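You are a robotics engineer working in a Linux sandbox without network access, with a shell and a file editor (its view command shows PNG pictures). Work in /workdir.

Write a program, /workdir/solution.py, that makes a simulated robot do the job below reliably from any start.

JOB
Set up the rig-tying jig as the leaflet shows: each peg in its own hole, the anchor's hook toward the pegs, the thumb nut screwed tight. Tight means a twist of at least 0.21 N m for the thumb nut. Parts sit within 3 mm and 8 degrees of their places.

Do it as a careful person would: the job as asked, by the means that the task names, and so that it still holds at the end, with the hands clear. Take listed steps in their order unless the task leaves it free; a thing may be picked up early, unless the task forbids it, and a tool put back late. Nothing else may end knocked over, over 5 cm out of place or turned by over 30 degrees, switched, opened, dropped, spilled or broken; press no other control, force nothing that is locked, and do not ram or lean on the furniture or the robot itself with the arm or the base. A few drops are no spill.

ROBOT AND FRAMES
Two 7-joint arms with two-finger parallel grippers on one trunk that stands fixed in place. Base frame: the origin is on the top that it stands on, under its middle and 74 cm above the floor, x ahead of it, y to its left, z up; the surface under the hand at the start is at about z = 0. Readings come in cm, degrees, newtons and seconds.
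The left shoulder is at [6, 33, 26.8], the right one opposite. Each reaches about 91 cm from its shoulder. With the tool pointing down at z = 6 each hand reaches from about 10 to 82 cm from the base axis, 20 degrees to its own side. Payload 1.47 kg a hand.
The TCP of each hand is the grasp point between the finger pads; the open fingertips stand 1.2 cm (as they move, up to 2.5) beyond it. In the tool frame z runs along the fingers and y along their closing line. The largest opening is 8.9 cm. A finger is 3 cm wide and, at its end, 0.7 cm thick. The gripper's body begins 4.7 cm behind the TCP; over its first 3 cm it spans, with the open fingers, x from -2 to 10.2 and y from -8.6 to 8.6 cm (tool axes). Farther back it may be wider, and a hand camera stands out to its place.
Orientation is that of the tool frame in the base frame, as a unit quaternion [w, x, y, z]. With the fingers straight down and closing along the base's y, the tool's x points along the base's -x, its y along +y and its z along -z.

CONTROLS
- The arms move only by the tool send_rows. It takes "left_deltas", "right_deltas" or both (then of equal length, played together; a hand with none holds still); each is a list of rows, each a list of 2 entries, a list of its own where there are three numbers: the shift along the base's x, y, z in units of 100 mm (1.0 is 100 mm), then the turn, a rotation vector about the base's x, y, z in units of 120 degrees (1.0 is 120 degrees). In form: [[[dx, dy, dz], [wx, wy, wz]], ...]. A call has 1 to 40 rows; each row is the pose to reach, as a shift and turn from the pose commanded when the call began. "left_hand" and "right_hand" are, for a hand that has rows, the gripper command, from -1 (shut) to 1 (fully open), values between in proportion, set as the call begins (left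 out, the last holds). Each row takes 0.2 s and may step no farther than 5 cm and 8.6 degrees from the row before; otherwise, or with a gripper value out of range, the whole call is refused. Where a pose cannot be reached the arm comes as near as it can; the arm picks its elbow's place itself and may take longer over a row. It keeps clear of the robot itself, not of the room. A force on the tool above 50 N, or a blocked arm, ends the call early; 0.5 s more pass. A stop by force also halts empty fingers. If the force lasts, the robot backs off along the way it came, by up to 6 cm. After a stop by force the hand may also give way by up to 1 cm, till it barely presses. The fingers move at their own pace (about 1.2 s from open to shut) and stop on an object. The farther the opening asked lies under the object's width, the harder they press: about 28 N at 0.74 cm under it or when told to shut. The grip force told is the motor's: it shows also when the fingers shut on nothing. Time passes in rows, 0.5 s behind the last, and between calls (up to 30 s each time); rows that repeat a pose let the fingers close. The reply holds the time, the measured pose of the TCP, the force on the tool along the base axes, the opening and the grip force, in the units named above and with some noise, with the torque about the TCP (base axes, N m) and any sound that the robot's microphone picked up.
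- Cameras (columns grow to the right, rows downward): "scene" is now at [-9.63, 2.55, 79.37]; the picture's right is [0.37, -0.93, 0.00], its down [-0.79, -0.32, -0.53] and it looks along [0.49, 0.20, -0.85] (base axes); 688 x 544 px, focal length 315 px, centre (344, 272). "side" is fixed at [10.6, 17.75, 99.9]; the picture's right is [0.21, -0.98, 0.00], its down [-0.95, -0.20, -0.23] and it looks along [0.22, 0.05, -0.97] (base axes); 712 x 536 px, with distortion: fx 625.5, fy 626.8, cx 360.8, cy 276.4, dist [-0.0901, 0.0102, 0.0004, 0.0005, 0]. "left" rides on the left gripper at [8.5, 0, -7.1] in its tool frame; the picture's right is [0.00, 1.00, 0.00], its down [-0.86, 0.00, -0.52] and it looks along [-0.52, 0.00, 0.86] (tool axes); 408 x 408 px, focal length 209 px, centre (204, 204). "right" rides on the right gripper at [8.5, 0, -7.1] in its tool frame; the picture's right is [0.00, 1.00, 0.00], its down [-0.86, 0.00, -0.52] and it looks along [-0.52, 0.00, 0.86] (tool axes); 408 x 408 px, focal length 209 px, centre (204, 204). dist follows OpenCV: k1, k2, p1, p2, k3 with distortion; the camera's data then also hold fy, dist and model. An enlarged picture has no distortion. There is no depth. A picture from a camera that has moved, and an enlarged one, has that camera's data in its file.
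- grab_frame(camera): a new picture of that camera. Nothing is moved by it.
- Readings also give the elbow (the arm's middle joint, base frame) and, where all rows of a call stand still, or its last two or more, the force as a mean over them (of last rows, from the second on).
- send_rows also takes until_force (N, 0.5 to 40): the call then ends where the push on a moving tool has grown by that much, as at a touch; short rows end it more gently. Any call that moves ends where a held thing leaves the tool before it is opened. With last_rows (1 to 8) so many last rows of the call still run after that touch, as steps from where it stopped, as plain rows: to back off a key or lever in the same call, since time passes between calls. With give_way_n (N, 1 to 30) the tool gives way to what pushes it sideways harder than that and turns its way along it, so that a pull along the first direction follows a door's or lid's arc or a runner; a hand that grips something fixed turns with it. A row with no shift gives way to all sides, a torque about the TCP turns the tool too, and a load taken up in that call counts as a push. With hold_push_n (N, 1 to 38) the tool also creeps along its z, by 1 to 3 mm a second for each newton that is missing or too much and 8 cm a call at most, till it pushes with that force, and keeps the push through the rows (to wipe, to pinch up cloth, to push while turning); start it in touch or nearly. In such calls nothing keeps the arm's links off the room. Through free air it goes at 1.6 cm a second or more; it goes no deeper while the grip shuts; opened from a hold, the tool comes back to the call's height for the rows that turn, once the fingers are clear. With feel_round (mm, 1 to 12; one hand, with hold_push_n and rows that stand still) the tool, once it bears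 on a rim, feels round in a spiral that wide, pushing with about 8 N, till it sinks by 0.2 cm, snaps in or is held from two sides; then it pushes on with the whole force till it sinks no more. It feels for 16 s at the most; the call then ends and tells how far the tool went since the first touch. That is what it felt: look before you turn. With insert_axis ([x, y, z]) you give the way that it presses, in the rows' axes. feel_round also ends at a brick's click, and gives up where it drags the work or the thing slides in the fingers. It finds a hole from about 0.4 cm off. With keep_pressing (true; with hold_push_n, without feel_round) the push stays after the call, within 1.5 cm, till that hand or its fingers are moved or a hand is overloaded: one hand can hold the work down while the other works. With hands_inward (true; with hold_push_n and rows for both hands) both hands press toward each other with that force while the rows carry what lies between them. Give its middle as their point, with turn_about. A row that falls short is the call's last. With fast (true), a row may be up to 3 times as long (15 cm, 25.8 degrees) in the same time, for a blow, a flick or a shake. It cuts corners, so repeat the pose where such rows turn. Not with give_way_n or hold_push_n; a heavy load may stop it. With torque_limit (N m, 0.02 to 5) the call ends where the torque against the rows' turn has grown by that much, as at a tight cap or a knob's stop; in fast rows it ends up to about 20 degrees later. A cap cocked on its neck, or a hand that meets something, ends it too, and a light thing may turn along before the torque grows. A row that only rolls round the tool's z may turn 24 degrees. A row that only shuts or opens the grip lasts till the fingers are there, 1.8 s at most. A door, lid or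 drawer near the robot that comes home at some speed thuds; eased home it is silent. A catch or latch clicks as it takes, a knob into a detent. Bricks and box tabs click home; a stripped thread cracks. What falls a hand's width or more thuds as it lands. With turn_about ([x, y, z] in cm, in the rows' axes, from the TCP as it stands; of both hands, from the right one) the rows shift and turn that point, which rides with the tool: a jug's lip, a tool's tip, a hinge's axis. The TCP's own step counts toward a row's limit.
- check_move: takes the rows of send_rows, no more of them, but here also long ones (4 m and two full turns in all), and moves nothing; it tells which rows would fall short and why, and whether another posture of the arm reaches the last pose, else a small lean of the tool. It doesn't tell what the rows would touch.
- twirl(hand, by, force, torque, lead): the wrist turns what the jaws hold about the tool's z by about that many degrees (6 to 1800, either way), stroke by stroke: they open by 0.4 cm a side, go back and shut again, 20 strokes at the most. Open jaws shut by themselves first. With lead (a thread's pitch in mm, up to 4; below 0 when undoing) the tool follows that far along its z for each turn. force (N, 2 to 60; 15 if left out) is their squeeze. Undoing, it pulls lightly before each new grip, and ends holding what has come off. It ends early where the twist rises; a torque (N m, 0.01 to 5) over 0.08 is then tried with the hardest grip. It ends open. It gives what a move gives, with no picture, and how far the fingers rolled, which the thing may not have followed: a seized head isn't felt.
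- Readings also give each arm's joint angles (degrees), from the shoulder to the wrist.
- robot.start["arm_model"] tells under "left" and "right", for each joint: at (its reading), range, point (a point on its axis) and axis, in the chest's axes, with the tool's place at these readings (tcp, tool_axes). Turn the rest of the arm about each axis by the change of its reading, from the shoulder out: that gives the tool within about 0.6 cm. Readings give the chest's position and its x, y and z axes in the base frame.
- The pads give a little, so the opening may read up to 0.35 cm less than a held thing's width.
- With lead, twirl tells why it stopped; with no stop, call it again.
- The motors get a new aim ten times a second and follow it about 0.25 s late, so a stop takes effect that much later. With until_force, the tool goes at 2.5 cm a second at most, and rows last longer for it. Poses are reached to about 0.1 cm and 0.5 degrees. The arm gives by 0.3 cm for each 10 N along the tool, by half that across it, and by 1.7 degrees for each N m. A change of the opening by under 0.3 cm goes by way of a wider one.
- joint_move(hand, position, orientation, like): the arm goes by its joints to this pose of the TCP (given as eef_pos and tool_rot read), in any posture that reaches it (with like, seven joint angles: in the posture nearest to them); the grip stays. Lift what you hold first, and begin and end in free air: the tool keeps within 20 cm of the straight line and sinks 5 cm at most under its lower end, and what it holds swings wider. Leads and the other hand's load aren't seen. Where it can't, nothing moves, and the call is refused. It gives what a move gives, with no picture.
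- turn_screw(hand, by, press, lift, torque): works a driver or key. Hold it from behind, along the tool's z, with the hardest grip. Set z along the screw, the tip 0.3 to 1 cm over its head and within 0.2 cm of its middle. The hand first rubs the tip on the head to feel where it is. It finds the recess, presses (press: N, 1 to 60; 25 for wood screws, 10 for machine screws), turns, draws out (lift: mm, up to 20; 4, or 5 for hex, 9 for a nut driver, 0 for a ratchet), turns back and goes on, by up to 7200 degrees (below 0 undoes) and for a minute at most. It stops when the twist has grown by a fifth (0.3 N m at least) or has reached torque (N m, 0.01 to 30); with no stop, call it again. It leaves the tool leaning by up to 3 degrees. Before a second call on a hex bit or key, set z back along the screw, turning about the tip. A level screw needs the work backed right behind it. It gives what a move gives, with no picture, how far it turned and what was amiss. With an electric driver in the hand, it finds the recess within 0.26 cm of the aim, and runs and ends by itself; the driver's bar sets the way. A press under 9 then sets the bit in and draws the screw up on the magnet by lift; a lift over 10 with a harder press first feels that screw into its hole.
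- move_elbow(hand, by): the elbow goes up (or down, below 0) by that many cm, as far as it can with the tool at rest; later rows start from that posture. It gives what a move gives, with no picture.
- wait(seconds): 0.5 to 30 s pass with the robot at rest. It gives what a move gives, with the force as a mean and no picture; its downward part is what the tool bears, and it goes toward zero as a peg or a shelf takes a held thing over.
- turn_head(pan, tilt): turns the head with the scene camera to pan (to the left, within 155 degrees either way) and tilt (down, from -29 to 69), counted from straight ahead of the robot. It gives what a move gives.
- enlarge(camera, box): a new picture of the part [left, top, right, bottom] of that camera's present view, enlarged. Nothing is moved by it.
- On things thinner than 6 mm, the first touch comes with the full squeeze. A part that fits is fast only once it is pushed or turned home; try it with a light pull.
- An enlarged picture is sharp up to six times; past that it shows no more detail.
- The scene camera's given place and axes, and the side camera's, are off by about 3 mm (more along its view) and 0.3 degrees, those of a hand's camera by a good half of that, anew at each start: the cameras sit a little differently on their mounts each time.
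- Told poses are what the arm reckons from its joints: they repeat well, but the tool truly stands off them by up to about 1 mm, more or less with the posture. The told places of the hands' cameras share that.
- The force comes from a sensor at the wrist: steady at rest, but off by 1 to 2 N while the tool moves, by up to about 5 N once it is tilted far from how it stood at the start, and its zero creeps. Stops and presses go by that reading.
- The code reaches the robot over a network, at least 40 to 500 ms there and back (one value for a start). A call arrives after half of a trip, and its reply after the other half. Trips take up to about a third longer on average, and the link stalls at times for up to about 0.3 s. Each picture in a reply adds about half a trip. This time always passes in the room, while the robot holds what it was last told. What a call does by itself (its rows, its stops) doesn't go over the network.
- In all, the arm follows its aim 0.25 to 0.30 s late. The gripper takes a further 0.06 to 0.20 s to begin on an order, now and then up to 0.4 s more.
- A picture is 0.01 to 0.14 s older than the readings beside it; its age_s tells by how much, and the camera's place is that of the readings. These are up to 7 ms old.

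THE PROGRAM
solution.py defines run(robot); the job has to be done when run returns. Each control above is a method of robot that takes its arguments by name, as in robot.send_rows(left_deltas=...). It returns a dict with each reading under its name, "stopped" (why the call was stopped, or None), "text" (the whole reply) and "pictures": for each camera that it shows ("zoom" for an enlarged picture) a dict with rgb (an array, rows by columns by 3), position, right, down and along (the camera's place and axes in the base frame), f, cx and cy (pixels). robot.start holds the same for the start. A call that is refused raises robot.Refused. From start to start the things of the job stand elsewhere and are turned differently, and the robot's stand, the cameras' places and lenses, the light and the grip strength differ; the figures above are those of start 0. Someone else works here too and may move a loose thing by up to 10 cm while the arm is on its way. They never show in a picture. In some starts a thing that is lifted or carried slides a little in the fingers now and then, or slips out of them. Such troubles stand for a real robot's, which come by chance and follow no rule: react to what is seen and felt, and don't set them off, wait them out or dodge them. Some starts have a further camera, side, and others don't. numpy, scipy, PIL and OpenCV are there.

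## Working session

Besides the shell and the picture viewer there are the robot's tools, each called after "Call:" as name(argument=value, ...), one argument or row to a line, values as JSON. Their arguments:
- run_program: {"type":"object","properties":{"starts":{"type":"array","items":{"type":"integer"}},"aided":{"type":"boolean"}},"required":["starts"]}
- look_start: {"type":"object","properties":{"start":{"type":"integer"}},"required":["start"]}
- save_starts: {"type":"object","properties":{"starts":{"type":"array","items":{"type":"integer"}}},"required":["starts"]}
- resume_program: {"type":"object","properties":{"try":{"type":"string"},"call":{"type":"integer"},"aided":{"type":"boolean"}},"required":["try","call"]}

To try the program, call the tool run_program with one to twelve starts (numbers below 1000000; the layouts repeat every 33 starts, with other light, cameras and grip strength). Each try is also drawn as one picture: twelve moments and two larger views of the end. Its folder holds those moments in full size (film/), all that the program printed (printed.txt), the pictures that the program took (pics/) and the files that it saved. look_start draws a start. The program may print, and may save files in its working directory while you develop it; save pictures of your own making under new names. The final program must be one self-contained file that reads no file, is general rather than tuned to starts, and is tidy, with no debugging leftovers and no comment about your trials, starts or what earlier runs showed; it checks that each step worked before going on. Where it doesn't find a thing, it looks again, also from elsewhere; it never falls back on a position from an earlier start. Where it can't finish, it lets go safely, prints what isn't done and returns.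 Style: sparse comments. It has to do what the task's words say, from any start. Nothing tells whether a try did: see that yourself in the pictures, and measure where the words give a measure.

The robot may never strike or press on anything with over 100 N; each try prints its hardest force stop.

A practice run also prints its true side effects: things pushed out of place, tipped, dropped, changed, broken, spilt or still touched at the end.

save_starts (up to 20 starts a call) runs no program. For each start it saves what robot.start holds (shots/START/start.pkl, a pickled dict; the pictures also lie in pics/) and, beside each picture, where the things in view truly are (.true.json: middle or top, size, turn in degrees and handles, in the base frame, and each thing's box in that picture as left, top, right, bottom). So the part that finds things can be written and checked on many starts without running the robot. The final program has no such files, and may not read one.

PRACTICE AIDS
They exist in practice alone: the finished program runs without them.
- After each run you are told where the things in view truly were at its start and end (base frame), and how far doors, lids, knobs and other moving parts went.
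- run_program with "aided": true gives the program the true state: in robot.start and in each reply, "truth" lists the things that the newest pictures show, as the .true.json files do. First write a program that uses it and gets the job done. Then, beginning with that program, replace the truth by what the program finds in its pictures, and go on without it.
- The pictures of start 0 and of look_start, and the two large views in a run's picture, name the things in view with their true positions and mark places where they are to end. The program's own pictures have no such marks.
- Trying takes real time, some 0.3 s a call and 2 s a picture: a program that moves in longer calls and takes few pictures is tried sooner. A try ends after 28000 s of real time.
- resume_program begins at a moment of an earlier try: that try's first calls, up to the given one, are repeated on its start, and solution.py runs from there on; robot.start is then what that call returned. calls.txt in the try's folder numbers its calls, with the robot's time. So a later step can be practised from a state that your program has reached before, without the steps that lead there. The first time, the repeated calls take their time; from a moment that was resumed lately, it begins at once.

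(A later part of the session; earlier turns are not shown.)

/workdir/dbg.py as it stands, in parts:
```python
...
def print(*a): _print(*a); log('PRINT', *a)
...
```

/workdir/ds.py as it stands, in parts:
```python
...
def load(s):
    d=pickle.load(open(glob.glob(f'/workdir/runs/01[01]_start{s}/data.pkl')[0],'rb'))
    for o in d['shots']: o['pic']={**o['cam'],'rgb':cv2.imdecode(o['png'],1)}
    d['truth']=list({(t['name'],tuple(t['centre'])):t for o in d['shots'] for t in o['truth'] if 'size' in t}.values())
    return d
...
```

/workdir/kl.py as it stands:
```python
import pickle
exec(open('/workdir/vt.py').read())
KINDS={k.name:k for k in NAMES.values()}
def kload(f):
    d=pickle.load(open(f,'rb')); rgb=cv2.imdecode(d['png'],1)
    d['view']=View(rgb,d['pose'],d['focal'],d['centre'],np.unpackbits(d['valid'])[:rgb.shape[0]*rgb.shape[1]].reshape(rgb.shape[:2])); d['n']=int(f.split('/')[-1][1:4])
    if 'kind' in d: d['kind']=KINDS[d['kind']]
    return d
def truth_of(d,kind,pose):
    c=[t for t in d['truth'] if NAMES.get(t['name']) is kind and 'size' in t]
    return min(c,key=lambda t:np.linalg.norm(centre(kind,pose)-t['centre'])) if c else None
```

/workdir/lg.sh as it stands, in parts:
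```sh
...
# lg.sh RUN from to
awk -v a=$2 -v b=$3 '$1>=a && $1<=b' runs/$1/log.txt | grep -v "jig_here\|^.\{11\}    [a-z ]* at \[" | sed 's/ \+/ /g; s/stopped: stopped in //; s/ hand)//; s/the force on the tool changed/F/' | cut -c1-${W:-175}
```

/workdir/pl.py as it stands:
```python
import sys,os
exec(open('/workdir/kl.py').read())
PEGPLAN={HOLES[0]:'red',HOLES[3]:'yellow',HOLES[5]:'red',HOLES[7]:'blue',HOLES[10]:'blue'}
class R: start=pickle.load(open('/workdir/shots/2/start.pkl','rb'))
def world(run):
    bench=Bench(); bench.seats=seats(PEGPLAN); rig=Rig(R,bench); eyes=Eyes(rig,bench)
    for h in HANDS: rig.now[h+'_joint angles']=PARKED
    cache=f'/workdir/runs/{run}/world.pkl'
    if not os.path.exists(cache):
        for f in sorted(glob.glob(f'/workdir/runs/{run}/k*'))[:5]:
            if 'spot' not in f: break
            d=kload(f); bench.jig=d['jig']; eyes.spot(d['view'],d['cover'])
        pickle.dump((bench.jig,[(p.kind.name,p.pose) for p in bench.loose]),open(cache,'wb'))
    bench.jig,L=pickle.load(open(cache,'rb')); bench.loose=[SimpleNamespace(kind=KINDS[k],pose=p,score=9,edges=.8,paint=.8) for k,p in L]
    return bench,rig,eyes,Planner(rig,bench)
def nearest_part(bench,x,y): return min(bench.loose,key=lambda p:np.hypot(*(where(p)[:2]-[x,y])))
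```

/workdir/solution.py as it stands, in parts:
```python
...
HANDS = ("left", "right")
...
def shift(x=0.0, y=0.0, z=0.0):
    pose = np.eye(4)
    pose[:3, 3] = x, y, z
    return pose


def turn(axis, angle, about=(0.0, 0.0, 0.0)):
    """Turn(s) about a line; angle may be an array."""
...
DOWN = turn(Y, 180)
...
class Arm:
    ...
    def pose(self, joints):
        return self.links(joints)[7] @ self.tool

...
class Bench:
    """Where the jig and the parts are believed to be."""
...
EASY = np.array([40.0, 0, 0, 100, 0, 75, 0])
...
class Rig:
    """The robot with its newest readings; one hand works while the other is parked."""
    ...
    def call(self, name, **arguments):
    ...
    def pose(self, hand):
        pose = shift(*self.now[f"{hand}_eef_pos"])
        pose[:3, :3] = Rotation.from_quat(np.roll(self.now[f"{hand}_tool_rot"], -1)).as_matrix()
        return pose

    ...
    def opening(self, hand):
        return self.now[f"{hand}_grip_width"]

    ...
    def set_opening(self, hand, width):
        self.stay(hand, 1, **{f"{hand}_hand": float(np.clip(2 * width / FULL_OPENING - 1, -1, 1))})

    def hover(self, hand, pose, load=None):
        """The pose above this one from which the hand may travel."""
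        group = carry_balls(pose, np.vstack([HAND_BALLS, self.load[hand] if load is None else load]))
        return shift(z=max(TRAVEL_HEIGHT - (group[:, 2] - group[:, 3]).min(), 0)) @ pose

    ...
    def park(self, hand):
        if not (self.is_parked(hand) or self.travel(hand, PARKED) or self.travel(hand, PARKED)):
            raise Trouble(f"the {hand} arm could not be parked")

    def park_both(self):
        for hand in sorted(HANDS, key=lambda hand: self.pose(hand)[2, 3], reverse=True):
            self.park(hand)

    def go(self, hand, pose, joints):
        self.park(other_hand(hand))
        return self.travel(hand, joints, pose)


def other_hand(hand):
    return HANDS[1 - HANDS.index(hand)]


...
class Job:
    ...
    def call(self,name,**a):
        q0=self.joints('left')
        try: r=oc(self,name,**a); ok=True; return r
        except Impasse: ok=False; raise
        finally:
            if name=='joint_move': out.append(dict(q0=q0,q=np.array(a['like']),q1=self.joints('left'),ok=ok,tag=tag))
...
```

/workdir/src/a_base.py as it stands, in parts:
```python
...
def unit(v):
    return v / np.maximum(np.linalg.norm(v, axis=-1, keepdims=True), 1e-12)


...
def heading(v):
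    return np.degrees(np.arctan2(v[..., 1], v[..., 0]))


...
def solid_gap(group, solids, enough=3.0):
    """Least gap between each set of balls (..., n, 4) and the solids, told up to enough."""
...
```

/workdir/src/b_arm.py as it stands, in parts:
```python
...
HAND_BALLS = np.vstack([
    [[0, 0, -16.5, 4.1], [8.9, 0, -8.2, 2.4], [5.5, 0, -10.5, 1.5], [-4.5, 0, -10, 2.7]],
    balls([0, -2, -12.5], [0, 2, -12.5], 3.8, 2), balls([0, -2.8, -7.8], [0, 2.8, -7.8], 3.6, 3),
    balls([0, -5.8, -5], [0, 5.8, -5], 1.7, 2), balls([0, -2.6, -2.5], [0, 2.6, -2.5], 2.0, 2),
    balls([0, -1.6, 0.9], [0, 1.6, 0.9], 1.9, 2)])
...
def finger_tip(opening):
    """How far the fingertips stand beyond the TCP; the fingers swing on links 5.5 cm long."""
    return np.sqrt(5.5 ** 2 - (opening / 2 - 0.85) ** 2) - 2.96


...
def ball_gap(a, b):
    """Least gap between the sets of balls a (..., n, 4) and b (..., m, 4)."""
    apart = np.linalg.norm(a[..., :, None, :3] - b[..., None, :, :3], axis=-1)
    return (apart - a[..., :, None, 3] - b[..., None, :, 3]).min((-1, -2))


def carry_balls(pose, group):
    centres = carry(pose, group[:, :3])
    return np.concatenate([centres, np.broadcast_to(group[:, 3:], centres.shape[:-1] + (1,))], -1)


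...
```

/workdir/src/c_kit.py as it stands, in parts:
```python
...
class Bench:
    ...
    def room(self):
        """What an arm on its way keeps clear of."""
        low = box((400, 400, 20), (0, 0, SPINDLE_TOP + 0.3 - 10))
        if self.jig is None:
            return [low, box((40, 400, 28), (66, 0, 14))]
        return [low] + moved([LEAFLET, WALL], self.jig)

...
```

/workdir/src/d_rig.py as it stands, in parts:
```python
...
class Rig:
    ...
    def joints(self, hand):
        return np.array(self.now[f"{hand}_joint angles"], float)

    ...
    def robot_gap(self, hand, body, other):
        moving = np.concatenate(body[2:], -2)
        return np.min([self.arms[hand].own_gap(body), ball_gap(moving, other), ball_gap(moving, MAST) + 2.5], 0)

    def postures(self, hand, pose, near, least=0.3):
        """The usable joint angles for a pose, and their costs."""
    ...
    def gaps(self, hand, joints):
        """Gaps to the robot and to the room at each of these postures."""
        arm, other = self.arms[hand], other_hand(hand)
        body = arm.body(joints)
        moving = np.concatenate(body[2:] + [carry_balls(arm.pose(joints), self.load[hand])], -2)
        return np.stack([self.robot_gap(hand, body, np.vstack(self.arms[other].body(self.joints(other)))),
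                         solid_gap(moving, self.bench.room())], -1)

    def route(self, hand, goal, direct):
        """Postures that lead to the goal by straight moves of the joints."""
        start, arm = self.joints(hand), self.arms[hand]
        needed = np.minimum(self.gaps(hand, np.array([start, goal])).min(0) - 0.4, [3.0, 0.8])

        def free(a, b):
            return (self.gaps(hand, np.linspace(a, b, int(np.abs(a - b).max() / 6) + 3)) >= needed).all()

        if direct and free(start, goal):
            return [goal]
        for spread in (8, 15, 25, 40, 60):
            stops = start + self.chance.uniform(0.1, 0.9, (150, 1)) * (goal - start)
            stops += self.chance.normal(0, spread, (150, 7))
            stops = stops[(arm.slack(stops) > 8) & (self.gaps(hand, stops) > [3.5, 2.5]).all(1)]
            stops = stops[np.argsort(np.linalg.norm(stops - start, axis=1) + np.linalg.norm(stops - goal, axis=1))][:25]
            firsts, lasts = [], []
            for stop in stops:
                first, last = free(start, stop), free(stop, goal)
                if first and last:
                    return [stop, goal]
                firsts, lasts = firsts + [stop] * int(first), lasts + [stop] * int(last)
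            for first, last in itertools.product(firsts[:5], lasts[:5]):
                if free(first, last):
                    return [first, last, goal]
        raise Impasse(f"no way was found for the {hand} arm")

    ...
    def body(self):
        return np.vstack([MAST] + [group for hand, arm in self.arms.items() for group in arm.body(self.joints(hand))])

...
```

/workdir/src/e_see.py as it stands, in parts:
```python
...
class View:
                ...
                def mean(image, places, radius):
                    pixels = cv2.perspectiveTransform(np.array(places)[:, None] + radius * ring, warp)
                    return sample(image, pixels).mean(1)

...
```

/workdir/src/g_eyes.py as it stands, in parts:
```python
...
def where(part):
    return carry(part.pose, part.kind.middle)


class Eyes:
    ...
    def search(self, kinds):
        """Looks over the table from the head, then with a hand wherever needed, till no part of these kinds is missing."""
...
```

```bash
cd /workdir && python - <<'EOF'
s=open('src/d_rig.py').read()
s=s.replace('''        """Gaps to the robot and to the room at each of these postures."""''','''        """Gaps to the robot, to the things on the table and to what stands behind them, at each of these postures."""''')
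s=s.replace('''        return np.stack([self.robot_gap(hand, body, np.vstack(self.arms[other].body(self.joints(other)))),
                         solid_gap(moving, self.bench.room())], -1)''','''        low, *behind = self.bench.room()
        return np.stack([self.robot_gap(hand, body, np.vstack(self.arms[other].body(self.joints(other)))),
                         solid_gap(moving, [low]), solid_gap(moving, behind, 6.0)], -1)''')
s=s.replace('- 0.4, [3.0, 0.8])','- 0.4, [3.0, 0.8, 4.0])').replace('> [3.5, 2.5]).all(1)]','> [3.5, 2.5, 5.0]).all(1)]')
open('src/d_rig.py','w').write(s)
EOF
grep -v "jig_here\|TROUBLE in joint\|^.\{11\}    [a-z ]* at \[" runs/014_start13/log.txt | sed 's/ \+/ /g; s/\. / /g; s/\.\]/]/g; s/stopped: stopped in //; s/ hand)//; s/the force on the tool changed/F/' | awk '/FILL red peg 0|FILL blue peg 0|FILL yellow peg 0/{c++} c>=1' | grep -n "FILL\|plan\|CANT\|from\|DRAG\|PRINT" | cut -c1-250 | head -64
```

```text
1: 94 158 FILL red peg 0
2: 94 158 plan 1s red peg right cost 0.9 tilt 0 -> 0 w 1.4/3.0 aside 0.00 gc 0.0 gap 9.9 tcp [47.57 9.35 5.94] z1
12: 117 190 FILL blue peg 0
13: 117 190 plan 1s blue peg None
14: 117 190 plan 6s blue peg stopover right cost 12.4 tilt 15 -> 15 w 1.4/3.0 aside 1.00 gc 4.1 gap 0.8 tcp [16.81 29.61 2.93] z0
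16: 121 200 CANT SLIDE right [16.82 29.64 2.93] [76.9 50.4 -0.7 55.9 10.1 85.6 36.8] [0.96 3 ] right hand would fall short: row 2, 3, 4, 5, 6 (row 2: the arm would meet the robot's body; short by 0.5 cm and 0.0 degrees; no clear posture reaches the l
17: 121 200 plan 1s blue peg None
18: 121 200 plan 5s blue peg stopover right cost 12.3 tilt 15 -> 15 w 1.4/3.0 aside -1.00 gc 4.1 gap 0.8 tcp [16.82 29.64 2.93] z0
20: 126 214 CANT SLIDE right [16.82 29.63 2.93] [ 78.2 50.1 -2.9 56.6 11.7 85.1 -143.7] [0.83 3 ] right hand would fall short: row 2, 3, 4, 5, 6 (row 2: the arm would meet the robot's body; short by 0.5 cm and 0.0 degrees; no clear posture reaches th
21: 126 214 plan 1s blue peg None
22: 126 214 plan 9s blue peg stopover left cost 14.1 tilt 45 -> 45 w 1.4/3.0 aside -1.00 gc 2.6 gap 2.7 tcp [16.25 29.19 2.95] z0
24: 136 241 CANT SLIDE left [16.43 29.21 2.95] [ 18.9 12.3 -38.9 148.5 -160.3 -68.1 0.4] [2.7 3 ] left hand would fall short: row 2, 3, 4, 5, 6 (row 2: the arm would meet the robot's body; short by 1.0 cm and 0.0 degrees; no clear posture reaches the
25: 136 241 plan 1s blue peg None
26: 136 241 plan 7s blue peg stopover left cost 14.5 tilt 30 -> 30 w 1.4/3.0 aside 1.00 gc 2.6 gap 1.0 tcp [15.95 28.82 3.09] z0
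28: 141 256 CANT SLIDE left [16.12 28.96 3.14] [ 80 41.1 -108.3 159.1 -144.1 -76.5 152.7] [1.09 3 ] left hand would fall short: row 1, 2, 3, 4, 5, 6 (row 1: the arm would meet the robot's body; short by 0.4 cm and 0.0 degrees; no clear posture reache
29: 141 256 plan 1s blue peg None
30: 141 256 plan 6s blue peg stopover left cost 15.4 tilt 12 -> 15 w 1.4/3.0 aside 0.00 gc 2.2 gap 0.7 tcp [16.4 29.18 2.88] z0
31: 143 266 from [ 117 39 -134 156 -145 -62 64] [23 29 15] to [ 144 29 -154 162 -160 -58 12] [16 29 14] gaps [4.6 2.5 1.3 0.7 0.7] open 3.01
32: 145 267 from [ 124 37 -135 155 -150 -59 39] [22 30 15] to [ 144 29 -154 162 -160 -58 12] [16 29 14] gaps [3.5 2.7 2 1.3 0.7] open 3.01
33: 147 269 from [ 130 43 -142 154 -147 -56 25] [26 30 17] to [ 144 29 -154 162 -160 -58 12] [16 29 14] gaps [6 4.7 3.5 2.1 0.7] open 3.01
34: 147 269 plan 1s blue peg None
35: 147 269 plan 6s blue peg stopover left cost 16.8 tilt 12 -> 15 w 1.4/3.0 aside 0.00 gc 2.2 gap 0.3 tcp [16.4 29.18 2.88] z0
36: 150 283 from [ 67 -20 -60 152 102 -52 60] [38 50 17] to [ 57 -35 -38 161 167 -55 72] [16 29 14] gaps [8.9 9 3.6 0.4 0.3] open 3.01
38: 155 287 CANT SLIDE left [15.99 29.18 2.81] [ 62.6 -38.4 -40.5 161.4 163.8 -55.8 77.9] [0.25 3 ] left hand would fall short: row 1, 2, 3, 4, 5, 6 (row 1: the arm would meet the robot's body; short by 1.1 cm and 0.0 degrees; no clear posture reache
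39: 155 287 plan 1s blue peg None
40: 155 287 plan 7s blue peg stopover None
41: 155 287 DRAG ('right', array([-1.56, -1.25, 0 ]), array([17.05, 29.88, 3.69]))
45: 167 323 FILL blue peg 1
46: 167 323 plan 1s blue peg None
47: 167 323 plan 6s blue peg stopover left cost 23.4 tilt 0 -> 0 w 1.4/2.1 aside 0.35 gc 6.3 gap 0.4 tcp [16.71 29.52 2.74] z0
48: 173 341 from [ 16 -30 -30 150 -129 -24 -104] [43 26 27] to [ 0 -36 11 164 -172 -52 -138] [17 30 14] gaps [9.1 9 8.9 4.4 0.4] open 3.01
49: 175 343 from [ 6 -30 -2 158 -158 -44 -131] [24 23 16] to [ 0 -36 11 164 -172 -52 -138] [17 30 14] gaps [6.1 4.6 3.3 1.8 0.4] open 3.01
50: 177 345 from [ -4 -39 3 156 -159 -46 -139] [26 25 19] to [ 0 -36 11 164 -172 -52 -138] [17 30 14] gaps [6.2 4.6 2.9 1.6 0.4] open 3.01
51: 177 345 plan 1s blue peg None
52: 177 345 plan 6s blue peg stopover left cost 22.5 tilt 0 -> 0 w 1.4/2.1 aside 0.35 gc 6.3 gap 0.3 tcp [16.71 29.52 2.74] z0
53: 179 356 from [ 97 6 -107 142 -156 -62 -156] [25 27 15] to [ 166 38 -161 165 -166 -53 -150] [17 30 14] gaps [7.6 5.2 3.2 1.7 0.3] open 3.01
54: 181 357 from [ 117 12 -129 149 -154 -58 -151] [23 28 14] to [ 166 38 -161 165 -166 -53 -150] [17 30 14] gaps [5.6 3.7 2.3 1.3 0.3] open 3.01
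55: 183 358 from [ 143 28 -150 156 -159 -57 -155] [20 29 15] to [ 166 38 -161 165 -166 -53 -150] [17 30 14] gaps [3.4 2.5 1.7 0.9 0.3] open 3.01
56: 184 360 plan 1s blue peg None
57: 184 360 plan 6s blue peg stopover left cost 24.9 tilt 0 -> 0 w 1.4/2.1 aside 0.35 gc 6.3 gap 0.7 tcp [16.71 29.52 2.74] z0
58: 188 375 from [ -97 34 118 146 110 -44 -144] [44 36 17] to [-150 35 173 164 175 -51 -114] [17 30 14] gaps [7.7 7.6 3.4 1.8 0.7] open 3.01
59: 190 377 from [-105 35 131 149 129 -51 -125] [35 34 17] to [-150 35 173 164 175 -51 -114] [17 30 14] gaps [6.3 3.4 2.4 1.4 0.7] open 3.01
60: 192 378 from [-115 29 139 153 148 -52 -110] [27 33 15] to [-150 35 173 164 175 -51 -114] [17 30 14] gaps [3.2 1.9 1.3 1.3 0.7] open 3.01
61: 193 379 plan 1s blue peg None
62: 193 379 plan 7s blue peg stopover None
63: 193 379 DRAG ('right', array([-1.58, -1.23, 0 ]), array([16.92, 29.56, 3.69]))
67: 206 419 FILL blue peg 2
68: 206 419 plan 1s blue peg None
69: 206 419 plan 7s blue peg stopover None
70: 206 419 DRAG ('right', array([-1.58, -1.23, 0 ]), array([15.96, 28.19, 3.69]))
74: 215 449 FILL blue peg 3
75: 215 449 plan 1s blue peg None
76: 215 449 plan 8s blue peg stopover right cost 14.1 tilt 31 -> 0 w 4.5/5.2 aside 1.00 gc 8.1 gap 2.7 tcp [15.91 28.77 3.09] z0
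78: 219 462 CANT SLIDE right [15.96 28.89 2.94] [ 76.5 23.5 0.9 109.2 41.3 30.2 97.2] [2.91 3 ] right hand would fall short: row 2, 3, 4, 5, 6 (row 2: the arm would meet the robot's body; short by 0.6 cm and 0.0 degrees; another posture of the arm re
79: 219 462 plan 1s blue peg None
80: 219 462 plan 6s blue peg stopover left cost 17.1 tilt 30 -> 0 w 4.5/5.2 aside 1.00 gc 8.1 gap 3.1 tcp [15.96 28.89 2.94] z0
82: 229 485 CANT SLIDE left [15.87 28.85 2.94] [ 36.8 -45.1 1.4 168.5 -6.4 86.1 -12.2] [3.09 3 ] left hand would fall short: row 2, 3, 4, 5, 6 (row 2: the arm would meet the robot's body; short by 0.3 cm and 0.0 degrees; another posture of the arm re
83: 229 485 plan 1s blue peg None
84: 229 485 plan 7s blue peg stopover right cost 15.8 tilt 45 -> 0 w 4.5/5.2 aside -1.00 gc 8.1 gap 2.0 tcp [16.23 28.4 2.82] z0
86: 239 512 CANT SLIDE right [16.32 28.45 2.82] [ 58.7 25.4 15.4 110.1 62.3 34.9 -107.6] [2.22 3 ] right hand would fall short: row 3, 4, 5, 6 (row 3: the arm would meet the robot's body; short by 1.5 cm and 0.0 degrees; another posture of the arm re
87: 239 512 plan 1s blue peg None
88: 239 512 plan 6s blue peg stopover left cost 20.8 tilt 30 -> 0 w 4.5/5.2 aside -1.00 gc 7.6 gap 1.1 tcp [15.92 28.97 2.81] z0
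89: 247 536 from [ 37 -33 -62 137 3 73 76] [37 40 22] to [ 11 -50 29 169 8 86 150] [16 29 14] gaps [9 9.3 9.6 6.4 1.1] open 3.01
90: 249 538 from [ 17 -46 -2 160 8 78 121] [24 25 19] to [ 11 -50 29 169 8 86 150] [16 29 14] gaps [9.3 7 4.9 2.9 1.1] open 3.01
```

```bash
cd /workdir && cat t_lim2.py t_lim3.py | cut -c1-260; ls probe* ; grep -h CANT runs/014_start13/log.txt | cut -c100-420 | head -3; grep -c CANT runs/01[24]_*/log.txt | grep -v ":0"
```

```text
__name__='x'
exec(open('/workdir/t_lim.py').read())
by=collections.defaultdict(list)
for o in J:
    g=pairs(o['hand'],o['q'],o['other']); k=min(g,key=lambda k:g[k]+2.5*k.endswith('M'))
    if g[k]<5 and (o['res']=='ok' or np.abs(o['q']-o['q0']).max()<50): by[k].append((round(float(g[k]),1),o['res']=='ok'))
for k,v in by.items(): print(k,'OK',sorted(g for g,ok in v if ok)[:12],'REF',sorted(g for g,ok in v if not ok)[::-1][:12])
print()
C=[o for o in O if 'check' in o]; print(len(C))
by=collections.defaultdict(list)
for o in C:
    arm=rig.arms[o['hand']]; m=re.search(r'\(row (\d+): ([^;]*);',o['check']); n=int(min(np.linalg.norm(o['tool'][:3,3]-o['above'][:3,3])+1,38))
    share=int(m.group(1))/n if m else 1
    t=o['above'].copy(); t[:3,3]+=share*(o['tool'][:3,3]-t[:3,3]); Q=arm.postures(t,np.clip(o['q'][6]+np.arange(-30,31,3),-174,174)); Q=Q[np.abs(Q-o['q']).max(1)<40]
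    if not len(Q): by['none '+(m.group(2) if m else 'ok')].append(0); continue
    G=rig.robot_gap(o['hand'],arm.body(Q),np.vstack(rig.arms[other_hand(o['hand'])].body(o['other']))); i=np.abs(Q-o['q']).max(1).argmin()
    by[m.group(2) if m else 'ok'].append((round(float(G[i]),1),round(float(G.max()),1),least(o['hand'],Q[i],o['other'],1)[:3]))
for k,v in by.items(): print(k,len(v),' '.join('%s/%s/%s'%x for x in sorted(v,reverse=k!='ok')[:16]) if v[0] else '')
__name__='x'
exec(open('/workdir/t_lim.py').read())
from scipy.optimize import minimize
S=[o for o in J if o['res']=='ok' or np.abs(o['q']-o['q0']).max()<40]
ok=np.array([o['res']=='ok' for o in S]); print(len(S),(~ok).sum())
by=collections.defaultdict(list)
for o in S:
    arm=rig.arms[o['hand']]; body=arm.body(o['q']); other=rig.arms[other_hand(o['hand'])].body(o['other'])
    for name,tr in (('own',body[:3]),('oth',other[:3])):
        T=np.vstack(tr); d=np.linalg.norm(body[7][:,None,:3]-T[:,:3],axis=-1)-body[7][:,None,3]-T[:,3]
        i,j=np.unravel_index(d.argmin(),d.shape)
        if d.min()<4.5: by[name,int(i),int(np.searchsorted([5,9],j,'right'))].append((round(float(d.min()),1),o['res']=='ok',int(j)))
print(HAND_BALLS)
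for k,v in sorted(by.items()):
    if len(v)>3: print(k,'OK',sorted(g for g,ok,j in v if ok)[:7],'REF',sorted(g for g,ok,j in v if not ok)[::-1][:7])
probe_jm.py
probe_lib.py
ight hand would fall short: row 2, 3, 4, 5, 6 (row 2: the arm would meet the robot's body; short by 0.5 cm and 0.0 degrees; no clear posture reaches the last pose from here; it does with the tool tur
 [0.83 3.  ] right hand would fall short: row 2, 3, 4, 5, 6 (row 2: the arm would meet the robot's body; short by 0.5 cm and 0.0 degrees; no clear posture reaches the last pose from here; it does with the tool tur
[2.7 3. ] left hand would fall short: row 2, 3, 4, 5, 6 (row 2: the arm would meet the robot's body; short by 1.0 cm and 0.0 degrees; no clear posture reaches the last pose from here)
runs/014_start13/log.txt:23
runs/014_start9/log.txt:4
```

```bash
cd /workdir && ls runs/014_start13/film | head -20; python - <<'EOF'
import cv2,glob
fs=sorted(glob.glob('runs/014_start13/film/*'))
im=cv2.imread(fs[-1]); print(im.shape, fs[-1])
EOF
```

```text
00_0s.png
01_35s.png
02_99s.png
03_145s.png
04_240s.png
05_337s.png
06_524s.png
07_742s.png
08_921s.png
09_1080s.png
10_1335s.png
11_1530s.png
(400, 640, 3) runs/014_start13/film/11_1530s.png
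```

```bash
cd /workdir && python t_lim2.py 2>&1 | cut -c1-420; python - <<'EOF'
import cv2,numpy as np
a=[cv2.imread('runs/014_start13/film/'+f) for f in ('00_0s.png','04_240s.png','05_337s.png','06_524s.png')]
cv2.imwrite('v/a.png',np.vstack([np.hstack(a[:2]),np.hstack(a[2:])]))
EOF
```

```text
7-1 OK [-0.2, -0.1, 0.5, 0.7, 0.9, 0.9, 1.2, 1.2, 1.3, 1.3, 1.4, 1.4] REF [3.3, 3.1, 2.6, 2.6, 2.4, 2.4, 2.3, 2.3, 2.3, 2.2, 2.2, 2.2]
5-1 OK [0.8, 1.8, 1.9, 2.3, 2.7, 2.8, 2.8, 2.8, 2.9, 3.1, 3.2, 3.3] REF [1.1, 0.9]
6-1 OK [1.1, 2.7, 2.9, 3.4, 3.4, 3.5, 3.6, 3.8, 4.8] REF [2.0]
7-2 OK [0.4, 1.0, 1.2, 1.4, 1.4, 1.5, 1.7, 1.8, 2.0, 2.1, 2.2, 2.4] REF [1.1, 0.9, 0.9, 0.9, 0.7, 0.6, 0.5, 0.3, 0.3, 0.1, 0.1, -0.1]
5-2 OK [1.7, 2.5, 3.0, 3.1, 3.1, 3.2, 3.3, 3.4, 3.4, 3.4, 3.5, 3.5] REF [2.4, 1.9, 1.2]
7-0 OK [3.0, 3.0, 3.5, 4.0, 4.7] REF [3.5, 3.5, 2.6, 2.6, 1.6, 0.6, 0.2]
6-2 OK [1.4, 1.5, 1.7, 2.0, 2.4, 2.4, 2.7, 3.1, 3.2, 3.3, 3.5, 3.6] REF [0.6]
3-M OK [-1.0, -0.5, 0.8, 2.9, 3.3, 4.3] REF [-0.8]
7-O OK [-0.2, 0.3, 0.6, 0.9, 1.0, 1.3, 1.4, 2.1, 2.1, 2.3, 2.4, 2.4] REF [0.9, 0.6, 0.6, 0.5, 0.2, 0.2, -0.2, -0.3, -0.5, -0.8, -0.8, -0.9]
4-M OK [-1.6, -0.8, -0.4, 0.8, 0.9, 1.4, 1.6, 2.2, 2.3, 2.6] REF [-3.3, -3.3]
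7-M OK [1.0, 3.0, 3.4, 4.9] REF []
5-M OK [1.3, 2.7, 3.7] REF []
5-O OK [4.4, 4.7] REF []
6-O OK [1.4] REF []

323
ok 244 -3.2/-1.4/5-1 -2.8/-2.8/5-2 -1.8/0.7/5-1 -1.5/4.8/5-2 -1.3/3.2/5-2 -1.2/-1.2/5-2 -1.2/1.6/5-2 -1.1/2.1/5-2 -1.0/4.2/5-2 -0.9/-0.3/5-2 -0.8/-0.8/5-2 -0.5/-0.5/5-2 -0.5/3.0/5-1 -0.4/-0.4/5-2 -0.4/4.6/5-2 -0.1/2.4/6-2
none joint 2, 4 at its end (1 is at the shoulder) 13 
none ok 37 
none the arm would meet the robot's body 5 
the arm would meet the robot's body 21 3.9/3.9/7-0 3.7/3.7/7-0 3.4/3.4/7-O 3.3/3.3/7-O 3.0/3.0/7-0 2.8/3.0/7-1 2.8/2.8/7-O 2.8/2.8/7-0 2.8/2.8/7-0 2.6/2.6/4-M 2.3/2.6/7-1 2.1/2.6/7-1 1.9/1.9/6-1 1.8/2.8/5-2 1.4/2.2/6-2 1.4/1.4/7-1
none joint 4 at its end (1 is at the shoulder) 2 
the arm would meet the other arm 1 0.8/1.1/6-O
```

View /workdir/v/a.png

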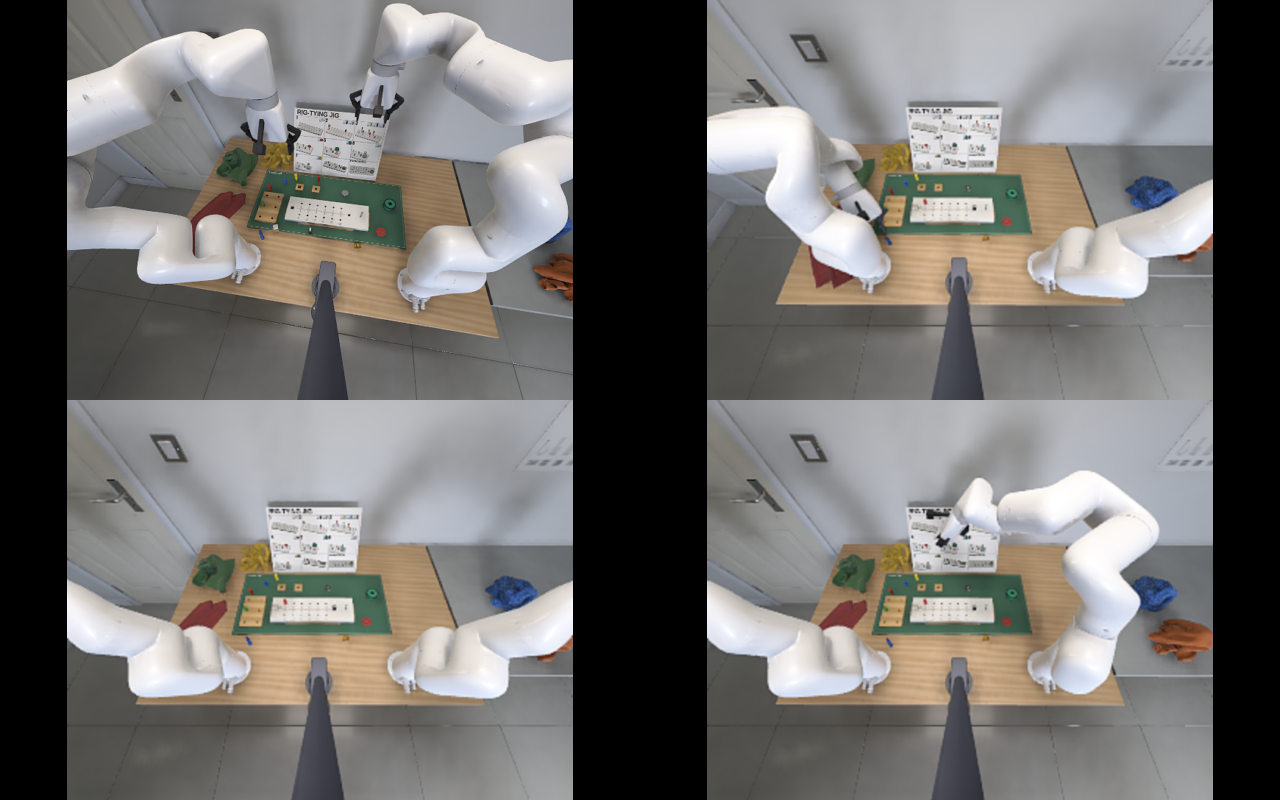

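```bash
cd /workdir && cat > probe_base.py <<'EOF'
import pickle,re
def run(robot):
    bench=Bench(); rig=Rig(robot,bench); rng=np.random.default_rng(int(abs(robot.start['left_eef_pos'][0])*100)); out=[]
    rig.park_both(); bench.jig=shift(30.2,10,0)@turn(Z,-90)
    for hand in HANDS:
        arm=rig.arms[hand]
        for i in range(26):
            own=rng.random()<.5; b=(rig.arms[hand] if own else rig.arms[other_hand(hand)]).shoulder*[1,1,0]
            for k in range(500):
                phi=rng.uniform(-70,25)*np.sign(b[1]); r=turn(Z,phi)[:3,0]
                ori=turn(Z,phi+rng.normal(0,40))@turn(Y,rng.uniform(-5,60))@turn(Z,rng.uniform(0,360))@DOWN
                tool=rig.hover(hand,shift(*(b+r*rng.uniform(19,25)))@ori)
                f,c=rig.postures(hand,tool,EASY,least=5.5)
                if len(f) and c.min()<5: break
            if not rig.go(hand,tool,f[c.argmin()]): continue
            w=rng.choice([0.1,3.0,5.5]); rig.set_opening(hand,w); here=rig.pose(hand)
            for j in range(8):
                z=rng.choice([2.5,3,4,6,9,13]); d=turn(Z,phi+rng.uniform(-15,15))[:3,0]; spin=rng.normal(0,6,3)
                p0=b+d*21+z*Z; p1=b+d*3+z*Z
                pts=np.linspace(p0,p1,37)
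                rows=[[((p-here[:3,3])/10).tolist(),(spin/120).tolist()] for p in pts]
                try: t=rig.call('check_move',**{hand+'_deltas':rows})['text']
                except Impasse as e: t=str(e)
                out.append(dict(hand=hand,own=own,b=b,q=rig.joints(hand),other=rig.joints(other_hand(hand)),here=here,pts=pts,spin=spin,w=rig.opening(hand),text=t))
            pickle.dump(out,open('base.pkl','wb'))
        rig.park(hand)
    print(len(out))
EOF
python - <<'EOF'
import glob
src=''.join(open(f).read() for f in sorted(glob.glob('src/*.py')))
open('solution.py','w').write(src+open('probe_base.py').read())
EOF
```

```text
(no output)
```

Call:
run_program(
  starts=[13,2,9],
  aided=true,
)

```text
start 13: the program ran to its end; ended at 381 s after 598 calls; force stops 0; side effects: none; picture: runs/019_start13/film.png
truly, at the start (base frame, cm): red peg middle [47.6, 9.4, 3.5], turned -18.0 degrees; blue peg middle [43.5, 25.1, 3.5], turned 136.0 degrees; yellow peg middle [47.0, 20.6, 3.5], turned -153.0 degrees; blue peg middle [16.7, 29.6, 0.7], turned -52.0 degrees; red peg middle [38.9, 31.4, 3.5], turned -13.0 degrees; hook anchor middle [20.0, 23.5, 3.4], turned 23.0 degrees; line guide middle [20.2, 8.9, 3.8], turned -87.0 degrees; felt pad middle [24.7, -20.5, 2.3], turned -90.0 degrees; leader spool middle [38.6, -24.5, 2.3], turned 17.0 degrees; brake disc middle [42.2, -4.0, 2.2], turned -90.0 degrees; thumb nut middle [17.6, -11.1, 1.4], turned 97.0 degrees; jig leaflet middle [62.5, 2.4, 13.3], turned -90.0 degrees; green peg middle [29.7, 32.0, 3.6], turned -90.0 degrees; jig base middle [30.2, 3.0, 4.2], turned -90.0 degrees; jig kit board middle [35.2, 3.0, 1.3], turned -90.0 degrees
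truly, at the end (base frame, cm): red peg middle [47.6, 9.4, 3.5], turned -18.0 degrees; blue peg middle [43.5, 25.1, 3.5], turned 136.0 degrees; yellow peg middle [47.0, 20.6, 3.5], turned -153.0 degrees; blue peg middle [16.7, 29.6, 0.7], turned -52.0 degrees; red peg middle [38.9, 31.4, 3.5], turned -13.0 degrees; hook anchor middle [20.0, 23.5, 3.4], turned 23.0 degrees; line guide middle [20.2, 8.9, 3.8], turned -87.0 degrees; felt pad middle [24.7, -20.5, 2.3], turned -90.0 degrees; leader spool middle [38.6, -24.5, 2.3], turned 17.0 degrees; brake disc middle [42.2, -4.0, 2.2], turned -90.0 degrees; thumb nut middle [17.6, -11.1, 1.4], turned 97.0 degrees; red boot sock middle [17.7, 54.4, 0.5], its own corners (two of the hem, then the upper outer ends) [[35.7, 50.1, 0.8], [18.3, 62.8, 0.3], [-1.6, 52.8, 0.3], [2.0, 46.5, 1.2]], the middle of its top edge [20.5, 53.3, 0.6], 100% lying open; red boot sock middle [17.7, 48.1, 0.3], its own corners (two of the hem, then the upper outer ends) [[35.8, 43.8, 0.6], [18.3, 56.5, 0.1], [-1.8, 46.6, 0.2], [2.0, 40.0, 0.6]], the middle of its top edge [20.5, 47.0, 0.2], 100% lying open
416

start 2: the program ran to its end; ended at 405 s after 572 calls; force stops 0; side effects: none; picture: runs/019_start2/film.png
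truly, at the start (base frame, cm): red peg middle [17.5, 49.3, 0.7], turned 179.0 degrees; blue peg middle [47.9, 46.0, 3.5], turned -55.0 degrees; yellow peg middle [16.9, 38.6, 0.7], turned -104.0 degrees; blue peg middle [36.2, 57.7, 2.3], turned -107.0 degrees; red peg middle [15.7, 16.9, 2.3], turned 19.0 degrees; hook anchor middle [43.3, 34.2, 3.4], turned -136.0 degrees; line guide middle [16.8, 54.7, 0.8], turned -159.0 degrees; felt pad middle [24.7, -0.5, 2.3], turned -90.0 degrees; leader spool middle [18.1, 24.4, 2.0], turned 83.0 degrees; brake disc middle [42.2, 16.0, 2.2], turned -90.0 degrees; thumb nut middle [48.0, 3.3, 2.0], turned 158.0 degrees; red boot sock middle [17.7, 74.4, 0.5], its own corners (two of the hem, then the upper outer ends) [[35.8, 70.0, 0.8], [18.4, 82.8, 0.3], [-1.6, 72.8, 0.3], [2.0, 66.5, 1.2]], the middle of its top edge [20.5, 73.3, 0.6], 100% lying open; red boot sock middle [17.7, 68.1, 0.3], its own corners (two of the hem, then the upper outer ends) [[35.8, 63.7, 0.6], [18.3, 76.5, 0.1], [-1.7, 66.6, 0.2], [2.0, 60.0, 0.6]], the middle of its top edge [20.5, 66.9, 0.2], 100% lying open; jig base middle [30.2, 23.0, 4.2], turned -90.0 degrees; jig kit board middle [35.2, 23.0, 1.3], turned -90.0 degrees; jig leaflet middle [62.7, 21.7, 13.3], turned -91.0 degrees
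truly, at the end (base frame, cm): red peg middle [17.5, 49.3, 0.7], turned 179.0 degrees; blue peg middle [47.9, 46.0, 3.5], turned -55.0 degrees; yellow peg middle [16.9, 38.6, 0.7], turned -104.0 degrees; blue peg middle [36.2, 57.7, 2.3], turned -107.0 degrees; red peg middle [15.7, 16.9, 2.3], turned 19.0 degrees; hook anchor middle [43.3, 34.2, 3.4], turned -136.0 degrees; line guide middle [16.8, 54.7, 0.8], turned -159.0 degrees; felt pad middle [24.7, -0.5, 2.3], turned -90.0 degrees; leader spool middle [18.1, 24.4, 2.0], turned 83.0 degrees; brake disc middle [42.2, 16.0, 2.2], turned -90.0 degrees; thumb nut middle [48.0, 3.3, 2.0], turned 158.0 degrees; red boot sock middle [17.7, 74.4, 0.5], its own corners (two of the hem, then the upper outer ends) [[35.8, 70.0, 0.8], [18.4, 82.8, 0.3], [-1.6, 72.8, 0.3], [2.0, 66.5, 1.2]], the middle of its top edge [20.5, 73.3, 0.6], 100% lying open; red boot sock middle [17.7, 68.1, 0.3], its own corners (two of the hem, then the upper outer ends) [[35.8, 63.7, 0.6], [18.3, 76.5, 0.1], [-1.7, 66.6, 0.2], [2.0, 60.0, 0.6]], the middle of its top edge [20.5, 66.9, 0.2], 100% lying open; green peg middle [29.7, 52.0, 3.6], turned -90.0 degrees
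416

start 9: the program ran to its end; ended at 356 s after 580 calls; force stops 0; side effects: none; picture: runs/019_start9/film.png
truly, at the start (base frame, cm): red peg middle [21.4, 24.0, 3.5], turned 93.0 degrees; blue peg middle [49.3, 26.6, 3.5], turned -42.0 degrees; yellow peg middle [41.6, 23.3, 3.5], turned -79.0 degrees; blue peg middle [44.3, 36.2, 3.5], turned 123.0 degrees; red peg middle [20.7, 10.7, 3.5], turned -58.0 degrees; hook anchor middle [18.3, 39.2, 2.2], turned -65.0 degrees; line guide middle [41.7, -15.6, 3.8], turned 65.0 degrees; felt pad middle [24.7, -20.5, 2.3], turned -90.0 degrees; leader spool middle [16.4, -24.8, 1.1], turned 66.0 degrees; brake disc middle [42.2, -4.0, 2.2], turned -90.0 degrees; thumb nut middle [15.0, -1.9, 0.8], turned 25.0 degrees; green peg middle [29.7, 32.0, 3.6], turned -90.0 degrees; jig kit board middle [35.2, 3.0, 1.3], turned -90.0 degrees; jig base middle [30.2, 3.0, 4.2], turned -90.0 degrees; jig leaflet middle [62.7, 3.0, 13.3], turned -90.0 degrees; yellow reel cloth middle [62.4, 33.5, 1.4], its own corners [[54.8, 42.9, 0.1], [53.9, 26.5, 0.1], [68.3, 25.3, 0.1], [69.6, 43.9, 0.1]], 37% lying open
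truly, at the end (base frame, cm): red peg middle [21.4, 24.0, 3.5], turned 93.0 degrees; blue peg middle [49.3, 26.6, 3.5], turned -42.0 degrees; yellow peg middle [41.6, 23.3, 3.5], turned -79.0 degrees; blue peg middle [44.3, 36.2, 3.5], turned 123.0 degrees; red peg middle [20.7, 10.7, 3.5], turned -58.0 degrees; hook anchor middle [18.3, 39.2, 2.2], turned -65.0 degrees; line guide middle [41.7, -15.6, 3.8], turned 65.0 degrees; felt pad middle [24.7, -20.5, 2.3], turned -90.0 degrees; leader spool middle [16.4, -24.8, 1.1], turned 66.0 degrees; brake disc middle [42.2, -4.0, 2.2], turned -90.0 degrees; thumb nut middle [15.0, -1.9, 0.8], turned 25.0 degrees; red boot sock middle [17.7, 54.4, 0.5], its own corners (two of the hem, then the upper outer ends) [[35.7, 50.1, 0.8], [18.3, 62.8, 0.3], [-1.6, 52.8, 0.3], [2.0, 46.5, 1.2]], the middle of its top edge [20.5, 53.3, 0.6], 100% lying open; red boot sock middle [17.7, 48.1, 0.3], its own corners (two of the hem, then the upper outer ends) [[35.8, 43.8, 0.6], [18.3, 56.5, 0.1], [-1.8, 46.6, 0.2], [2.0, 40.0, 0.6]], the middle of its top edge [20.5, 47.0, 0.2], 100% lying open
416
```

```bash
cd /workdir && cat > t_base.py <<'EOF'
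exec(open('/workdir/pl.py').read())
import re,collections
bench,rig,eyes,pl=world('012_start9')
O=[o for f in sorted(glob.glob('runs/019_*/base.pkl')) for o in pickle.load(open(f,'rb'))]
why=collections.Counter(); S=[]
for o in O:
    m=re.search(r'\(row (\d+): ([^;]*); short by ([\d.]+) cm and ([\d.]+) degrees',o['text'])
    why[(m.group(2),int(m.group(1))==1) if m else o['text'][:50]]+=1
    if m and 'meet' in m.group(2) and int(m.group(1))>1:
        k=int(m.group(1))-1; t=o['here'].copy(); t[:3,:3]=Rotation.from_rotvec(o['spin'],degrees=True).as_matrix()@t[:3,:3]
        t[:3,3]=o['pts'][k]+unit(o['pts'][0]-o['pts'][1])*float(m.group(3))
        o.update(tool=t,why=m.group(2),short=float(m.group(3)),rad=np.linalg.norm((t[:3,3]-o['b'])[:2])); S.append(o)
if __name__=='__main__':
    for k,v in why.most_common(12): print(v,k)
    print(S[3]['text']); print(collections.Counter(o['short'] for o in S).most_common(12))
    for z in (2.5,3,4,6,9,13):
        for own in (True,False):
            T=[o for o in S if abs(o['tool'][2,3]-z)<.1 and o['own']==own and 'body' in o['why']]
            print(z,own,len(T),np.percentile([o['rad'] for o in T],[0,10,50,90,100]).round(1), np.percentile([ball_gap(carry_balls(o['tool'],HAND_BALLS),rig.posts) for o in T],[0,10,50,90,100]).round(1))
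EOF
python t_base.py
```

```text
1069 ("the arm would meet the robot's body", False)
110 ('the arm would meet the other arm', False)
31 ('joint 2, 4 at its end (1 is at the shoulder)', False)
22 ('the arm is stretched', True)
10 ('joint 4 at its end (1 is at the shoulder)', False)
3 ('the arm is stretched', False)
2 ("the arm would meet the robot's body", True)
1 ('joint 7 at its end (1 is at the shoulder)', False)
left hand would fall short: row 21, 22, 23, 24, 25, 26, 27, 28, 29, 30, 31, 32, 33, 34, 35, 36, 37 (row 21: the arm would meet the robot's body; short by 0.6 cm and 0.0 degrees; no clear posture reaches the last pose from here)
[(0.4, 321), (0.6, 263), (0.7, 194), (0.5, 183), (0.3, 134), (0.8, 84)]
2.5 True 87 [ 9.3  9.7 11.9 16.  20.4] [0.2 0.8 1.9 4.2 6.8]
2.5 False 101 [ 8.4 10.1 12.2 15.4 18.5] [-0.8  0.5  1.8  2.8  3.5]
3 True 97 [ 8.9 10.5 11.9 14.7 19.9] [0.4 1.1 2.3 3.1 7.2]
3 False 122 [ 9.2 10.4 11.9 15.  19.2] [-0.   0.7  1.8  2.8  3.6]
4 True 97 [ 9.3 10.4 11.9 15.7 18.5] [1.  1.4 2.2 3.3 6.5]
4 False 109 [ 9.6 10.4 11.7 15.4 18.8] [-1.3  1.2  2.1  3.   3.3]
6 True 68 [10.2 10.8 12.  13.8 17.9] [-0.1  1.3  2.3  3.   5.1]
6 False 101 [ 9.3 10.2 11.8 13.5 16.8] [-0.3  1.1  2.   3.1  3.7]
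9 True 76 [ 9.6 10.3 11.6 14.3 17.8] [-0.1  1.6  2.5  3.4  4.1]
9 False 83 [ 9.2 10.  11.2 13.3 17.9] [0.3 1.2 2.1 3.4 4.2]
13 True 93 [ 8.8  9.4 11.2 13.4 17.9] [1.  1.6 2.8 4.3 6.4]
13 False 35 [ 8.6  9.  10.3 10.9 11.4] [0.8 1.4 2.4 3.1 3.2]
```

```bash
cd /workdir && cat > t_base2.py <<'EOF'
__name__='x'
exec(open('/workdir/t_base.py').read())
from scipy.optimize import least_squares
T=[o for o in S if 'body' in o['why']]
tools=np.array([o['tool'] for o in T]); B=np.array([o['b'] for o in T]); W=np.array([o['w'] for o in T]); own=np.array([o['own'] for o in T])
rel=tools.copy(); rel[:,:3,3]-=B
ZS=np.arange(0,19,1.0)
def hand(p,w):
    tip=finger_tip(w); o=w/2
    L=[[0,0,-16.5,p[0]],[p[1],0,p[2],p[3]],[5.5,0,-10.5,1.5],[-4.5,0,-10,p[4]],[0,-2,-12.5,p[5]],[0,2,-12.5,p[5]],[0,-p[6],p[7],p[8]],[0,0,p[7],p[8]],[0,p[6],p[7],p[8]]]
    A=np.broadcast_to(np.array(L),(len(w),len(L),4))
    one=np.ones_like(w); F=[]
    for s in (1,-1):
        F+=[np.stack([0*w,s*(o+p[9]),tip-p[10],p[11]*one],-1),np.stack([0*w,s*(o*p[18]+p[12]),tip-p[13],p[14]*one],-1),np.stack([0*w,s*(o*p[19]+p[15]),p[16]*one,p[17]*one],-1)]
    return np.concatenate([A,np.stack(F,1)],1)
def gaps(x):
    H=hand(x[5:],W); C=np.einsum('nij,nkj->nki',rel[:,:3,:3],H[...,:3])+rel[:,None,:3,3]
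    r=np.interp(ZS,[0,4,9,14,18],x[:5])
    d=np.hypot(np.hypot(C[...,0],C[...,1])[...,None],C[...,2,None]-ZS)-r
    return d.min(-1)-H[...,3]
x0=np.array([7.5,7.5,7,7,7, 4.1,8.9,-8.2,2.4,2.7,3.8,2.8,-7.8,3.6, .5,1.2,1.3, 1.2,4.6,1.6, 5,-5,1.7,1,.3])
def res(x):
    g=gaps(x).min(1); return np.concatenate([np.where(own&(g>0),g*.3,g),(x-x0)*.08])
r=least_squares(res,x0,loss='soft_l1',f_scale=.2); x=r.x; G=gaps(x); g=G.min(1)
print(x[:5].round(1)); print(x[5:].round(1)); print(np.percentile(g[~own],[1,5,25,50,75,95,99]).round(2),np.percentile(g[own],[1,5,25,50,75,95,99]).round(2))
for k in range(G.shape[1]):
    m=(G.argmin(1)==k)&~own
    if m.sum(): print(k,m.sum(),g[m].mean().round(2),g[m].std().round(2))
az=heading(rel[:,:3,3]*[1,1,0])*np.sign(B[:,1])
for a in range(-80,40,20): m=(az>=a)&(az<a+20)&~own; print(a,m.sum(),np.median(g[m]).round(2))
EOF
python t_base2.py
```

```text
[6.6 8.3 7.1 6.5 6.5]
[ 4.1  9.1 -8.2  2.1  2.   4.   1.9 -6.6  3.9 -0.2 -0.5  0.5 -0.4  2.8  1.4  3.4 -4.3  2.   1.4  0.8]
[-1.17 -0.73 -0.29  0.01  0.31  0.87  1.25] [-0.81 -0.56  0.01  0.37  0.69  2.17  4.03]
1 84 0.05 0.35
3 36 -0.04 0.4
6 12 -0.11 0.45
8 12 0.11 0.22
9 122 0.08 0.89
10 28 0.06 0.48
11 77 -0.01 0.42
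12 96 0.1 0.56
13 22 0.04 0.37
14 62 -0.04 0.43
-80 82 -0.3
-60 199 -0.11
-40 157 0.12
-20 87 0.35
0 22 0.36
20 1 -0.21
```

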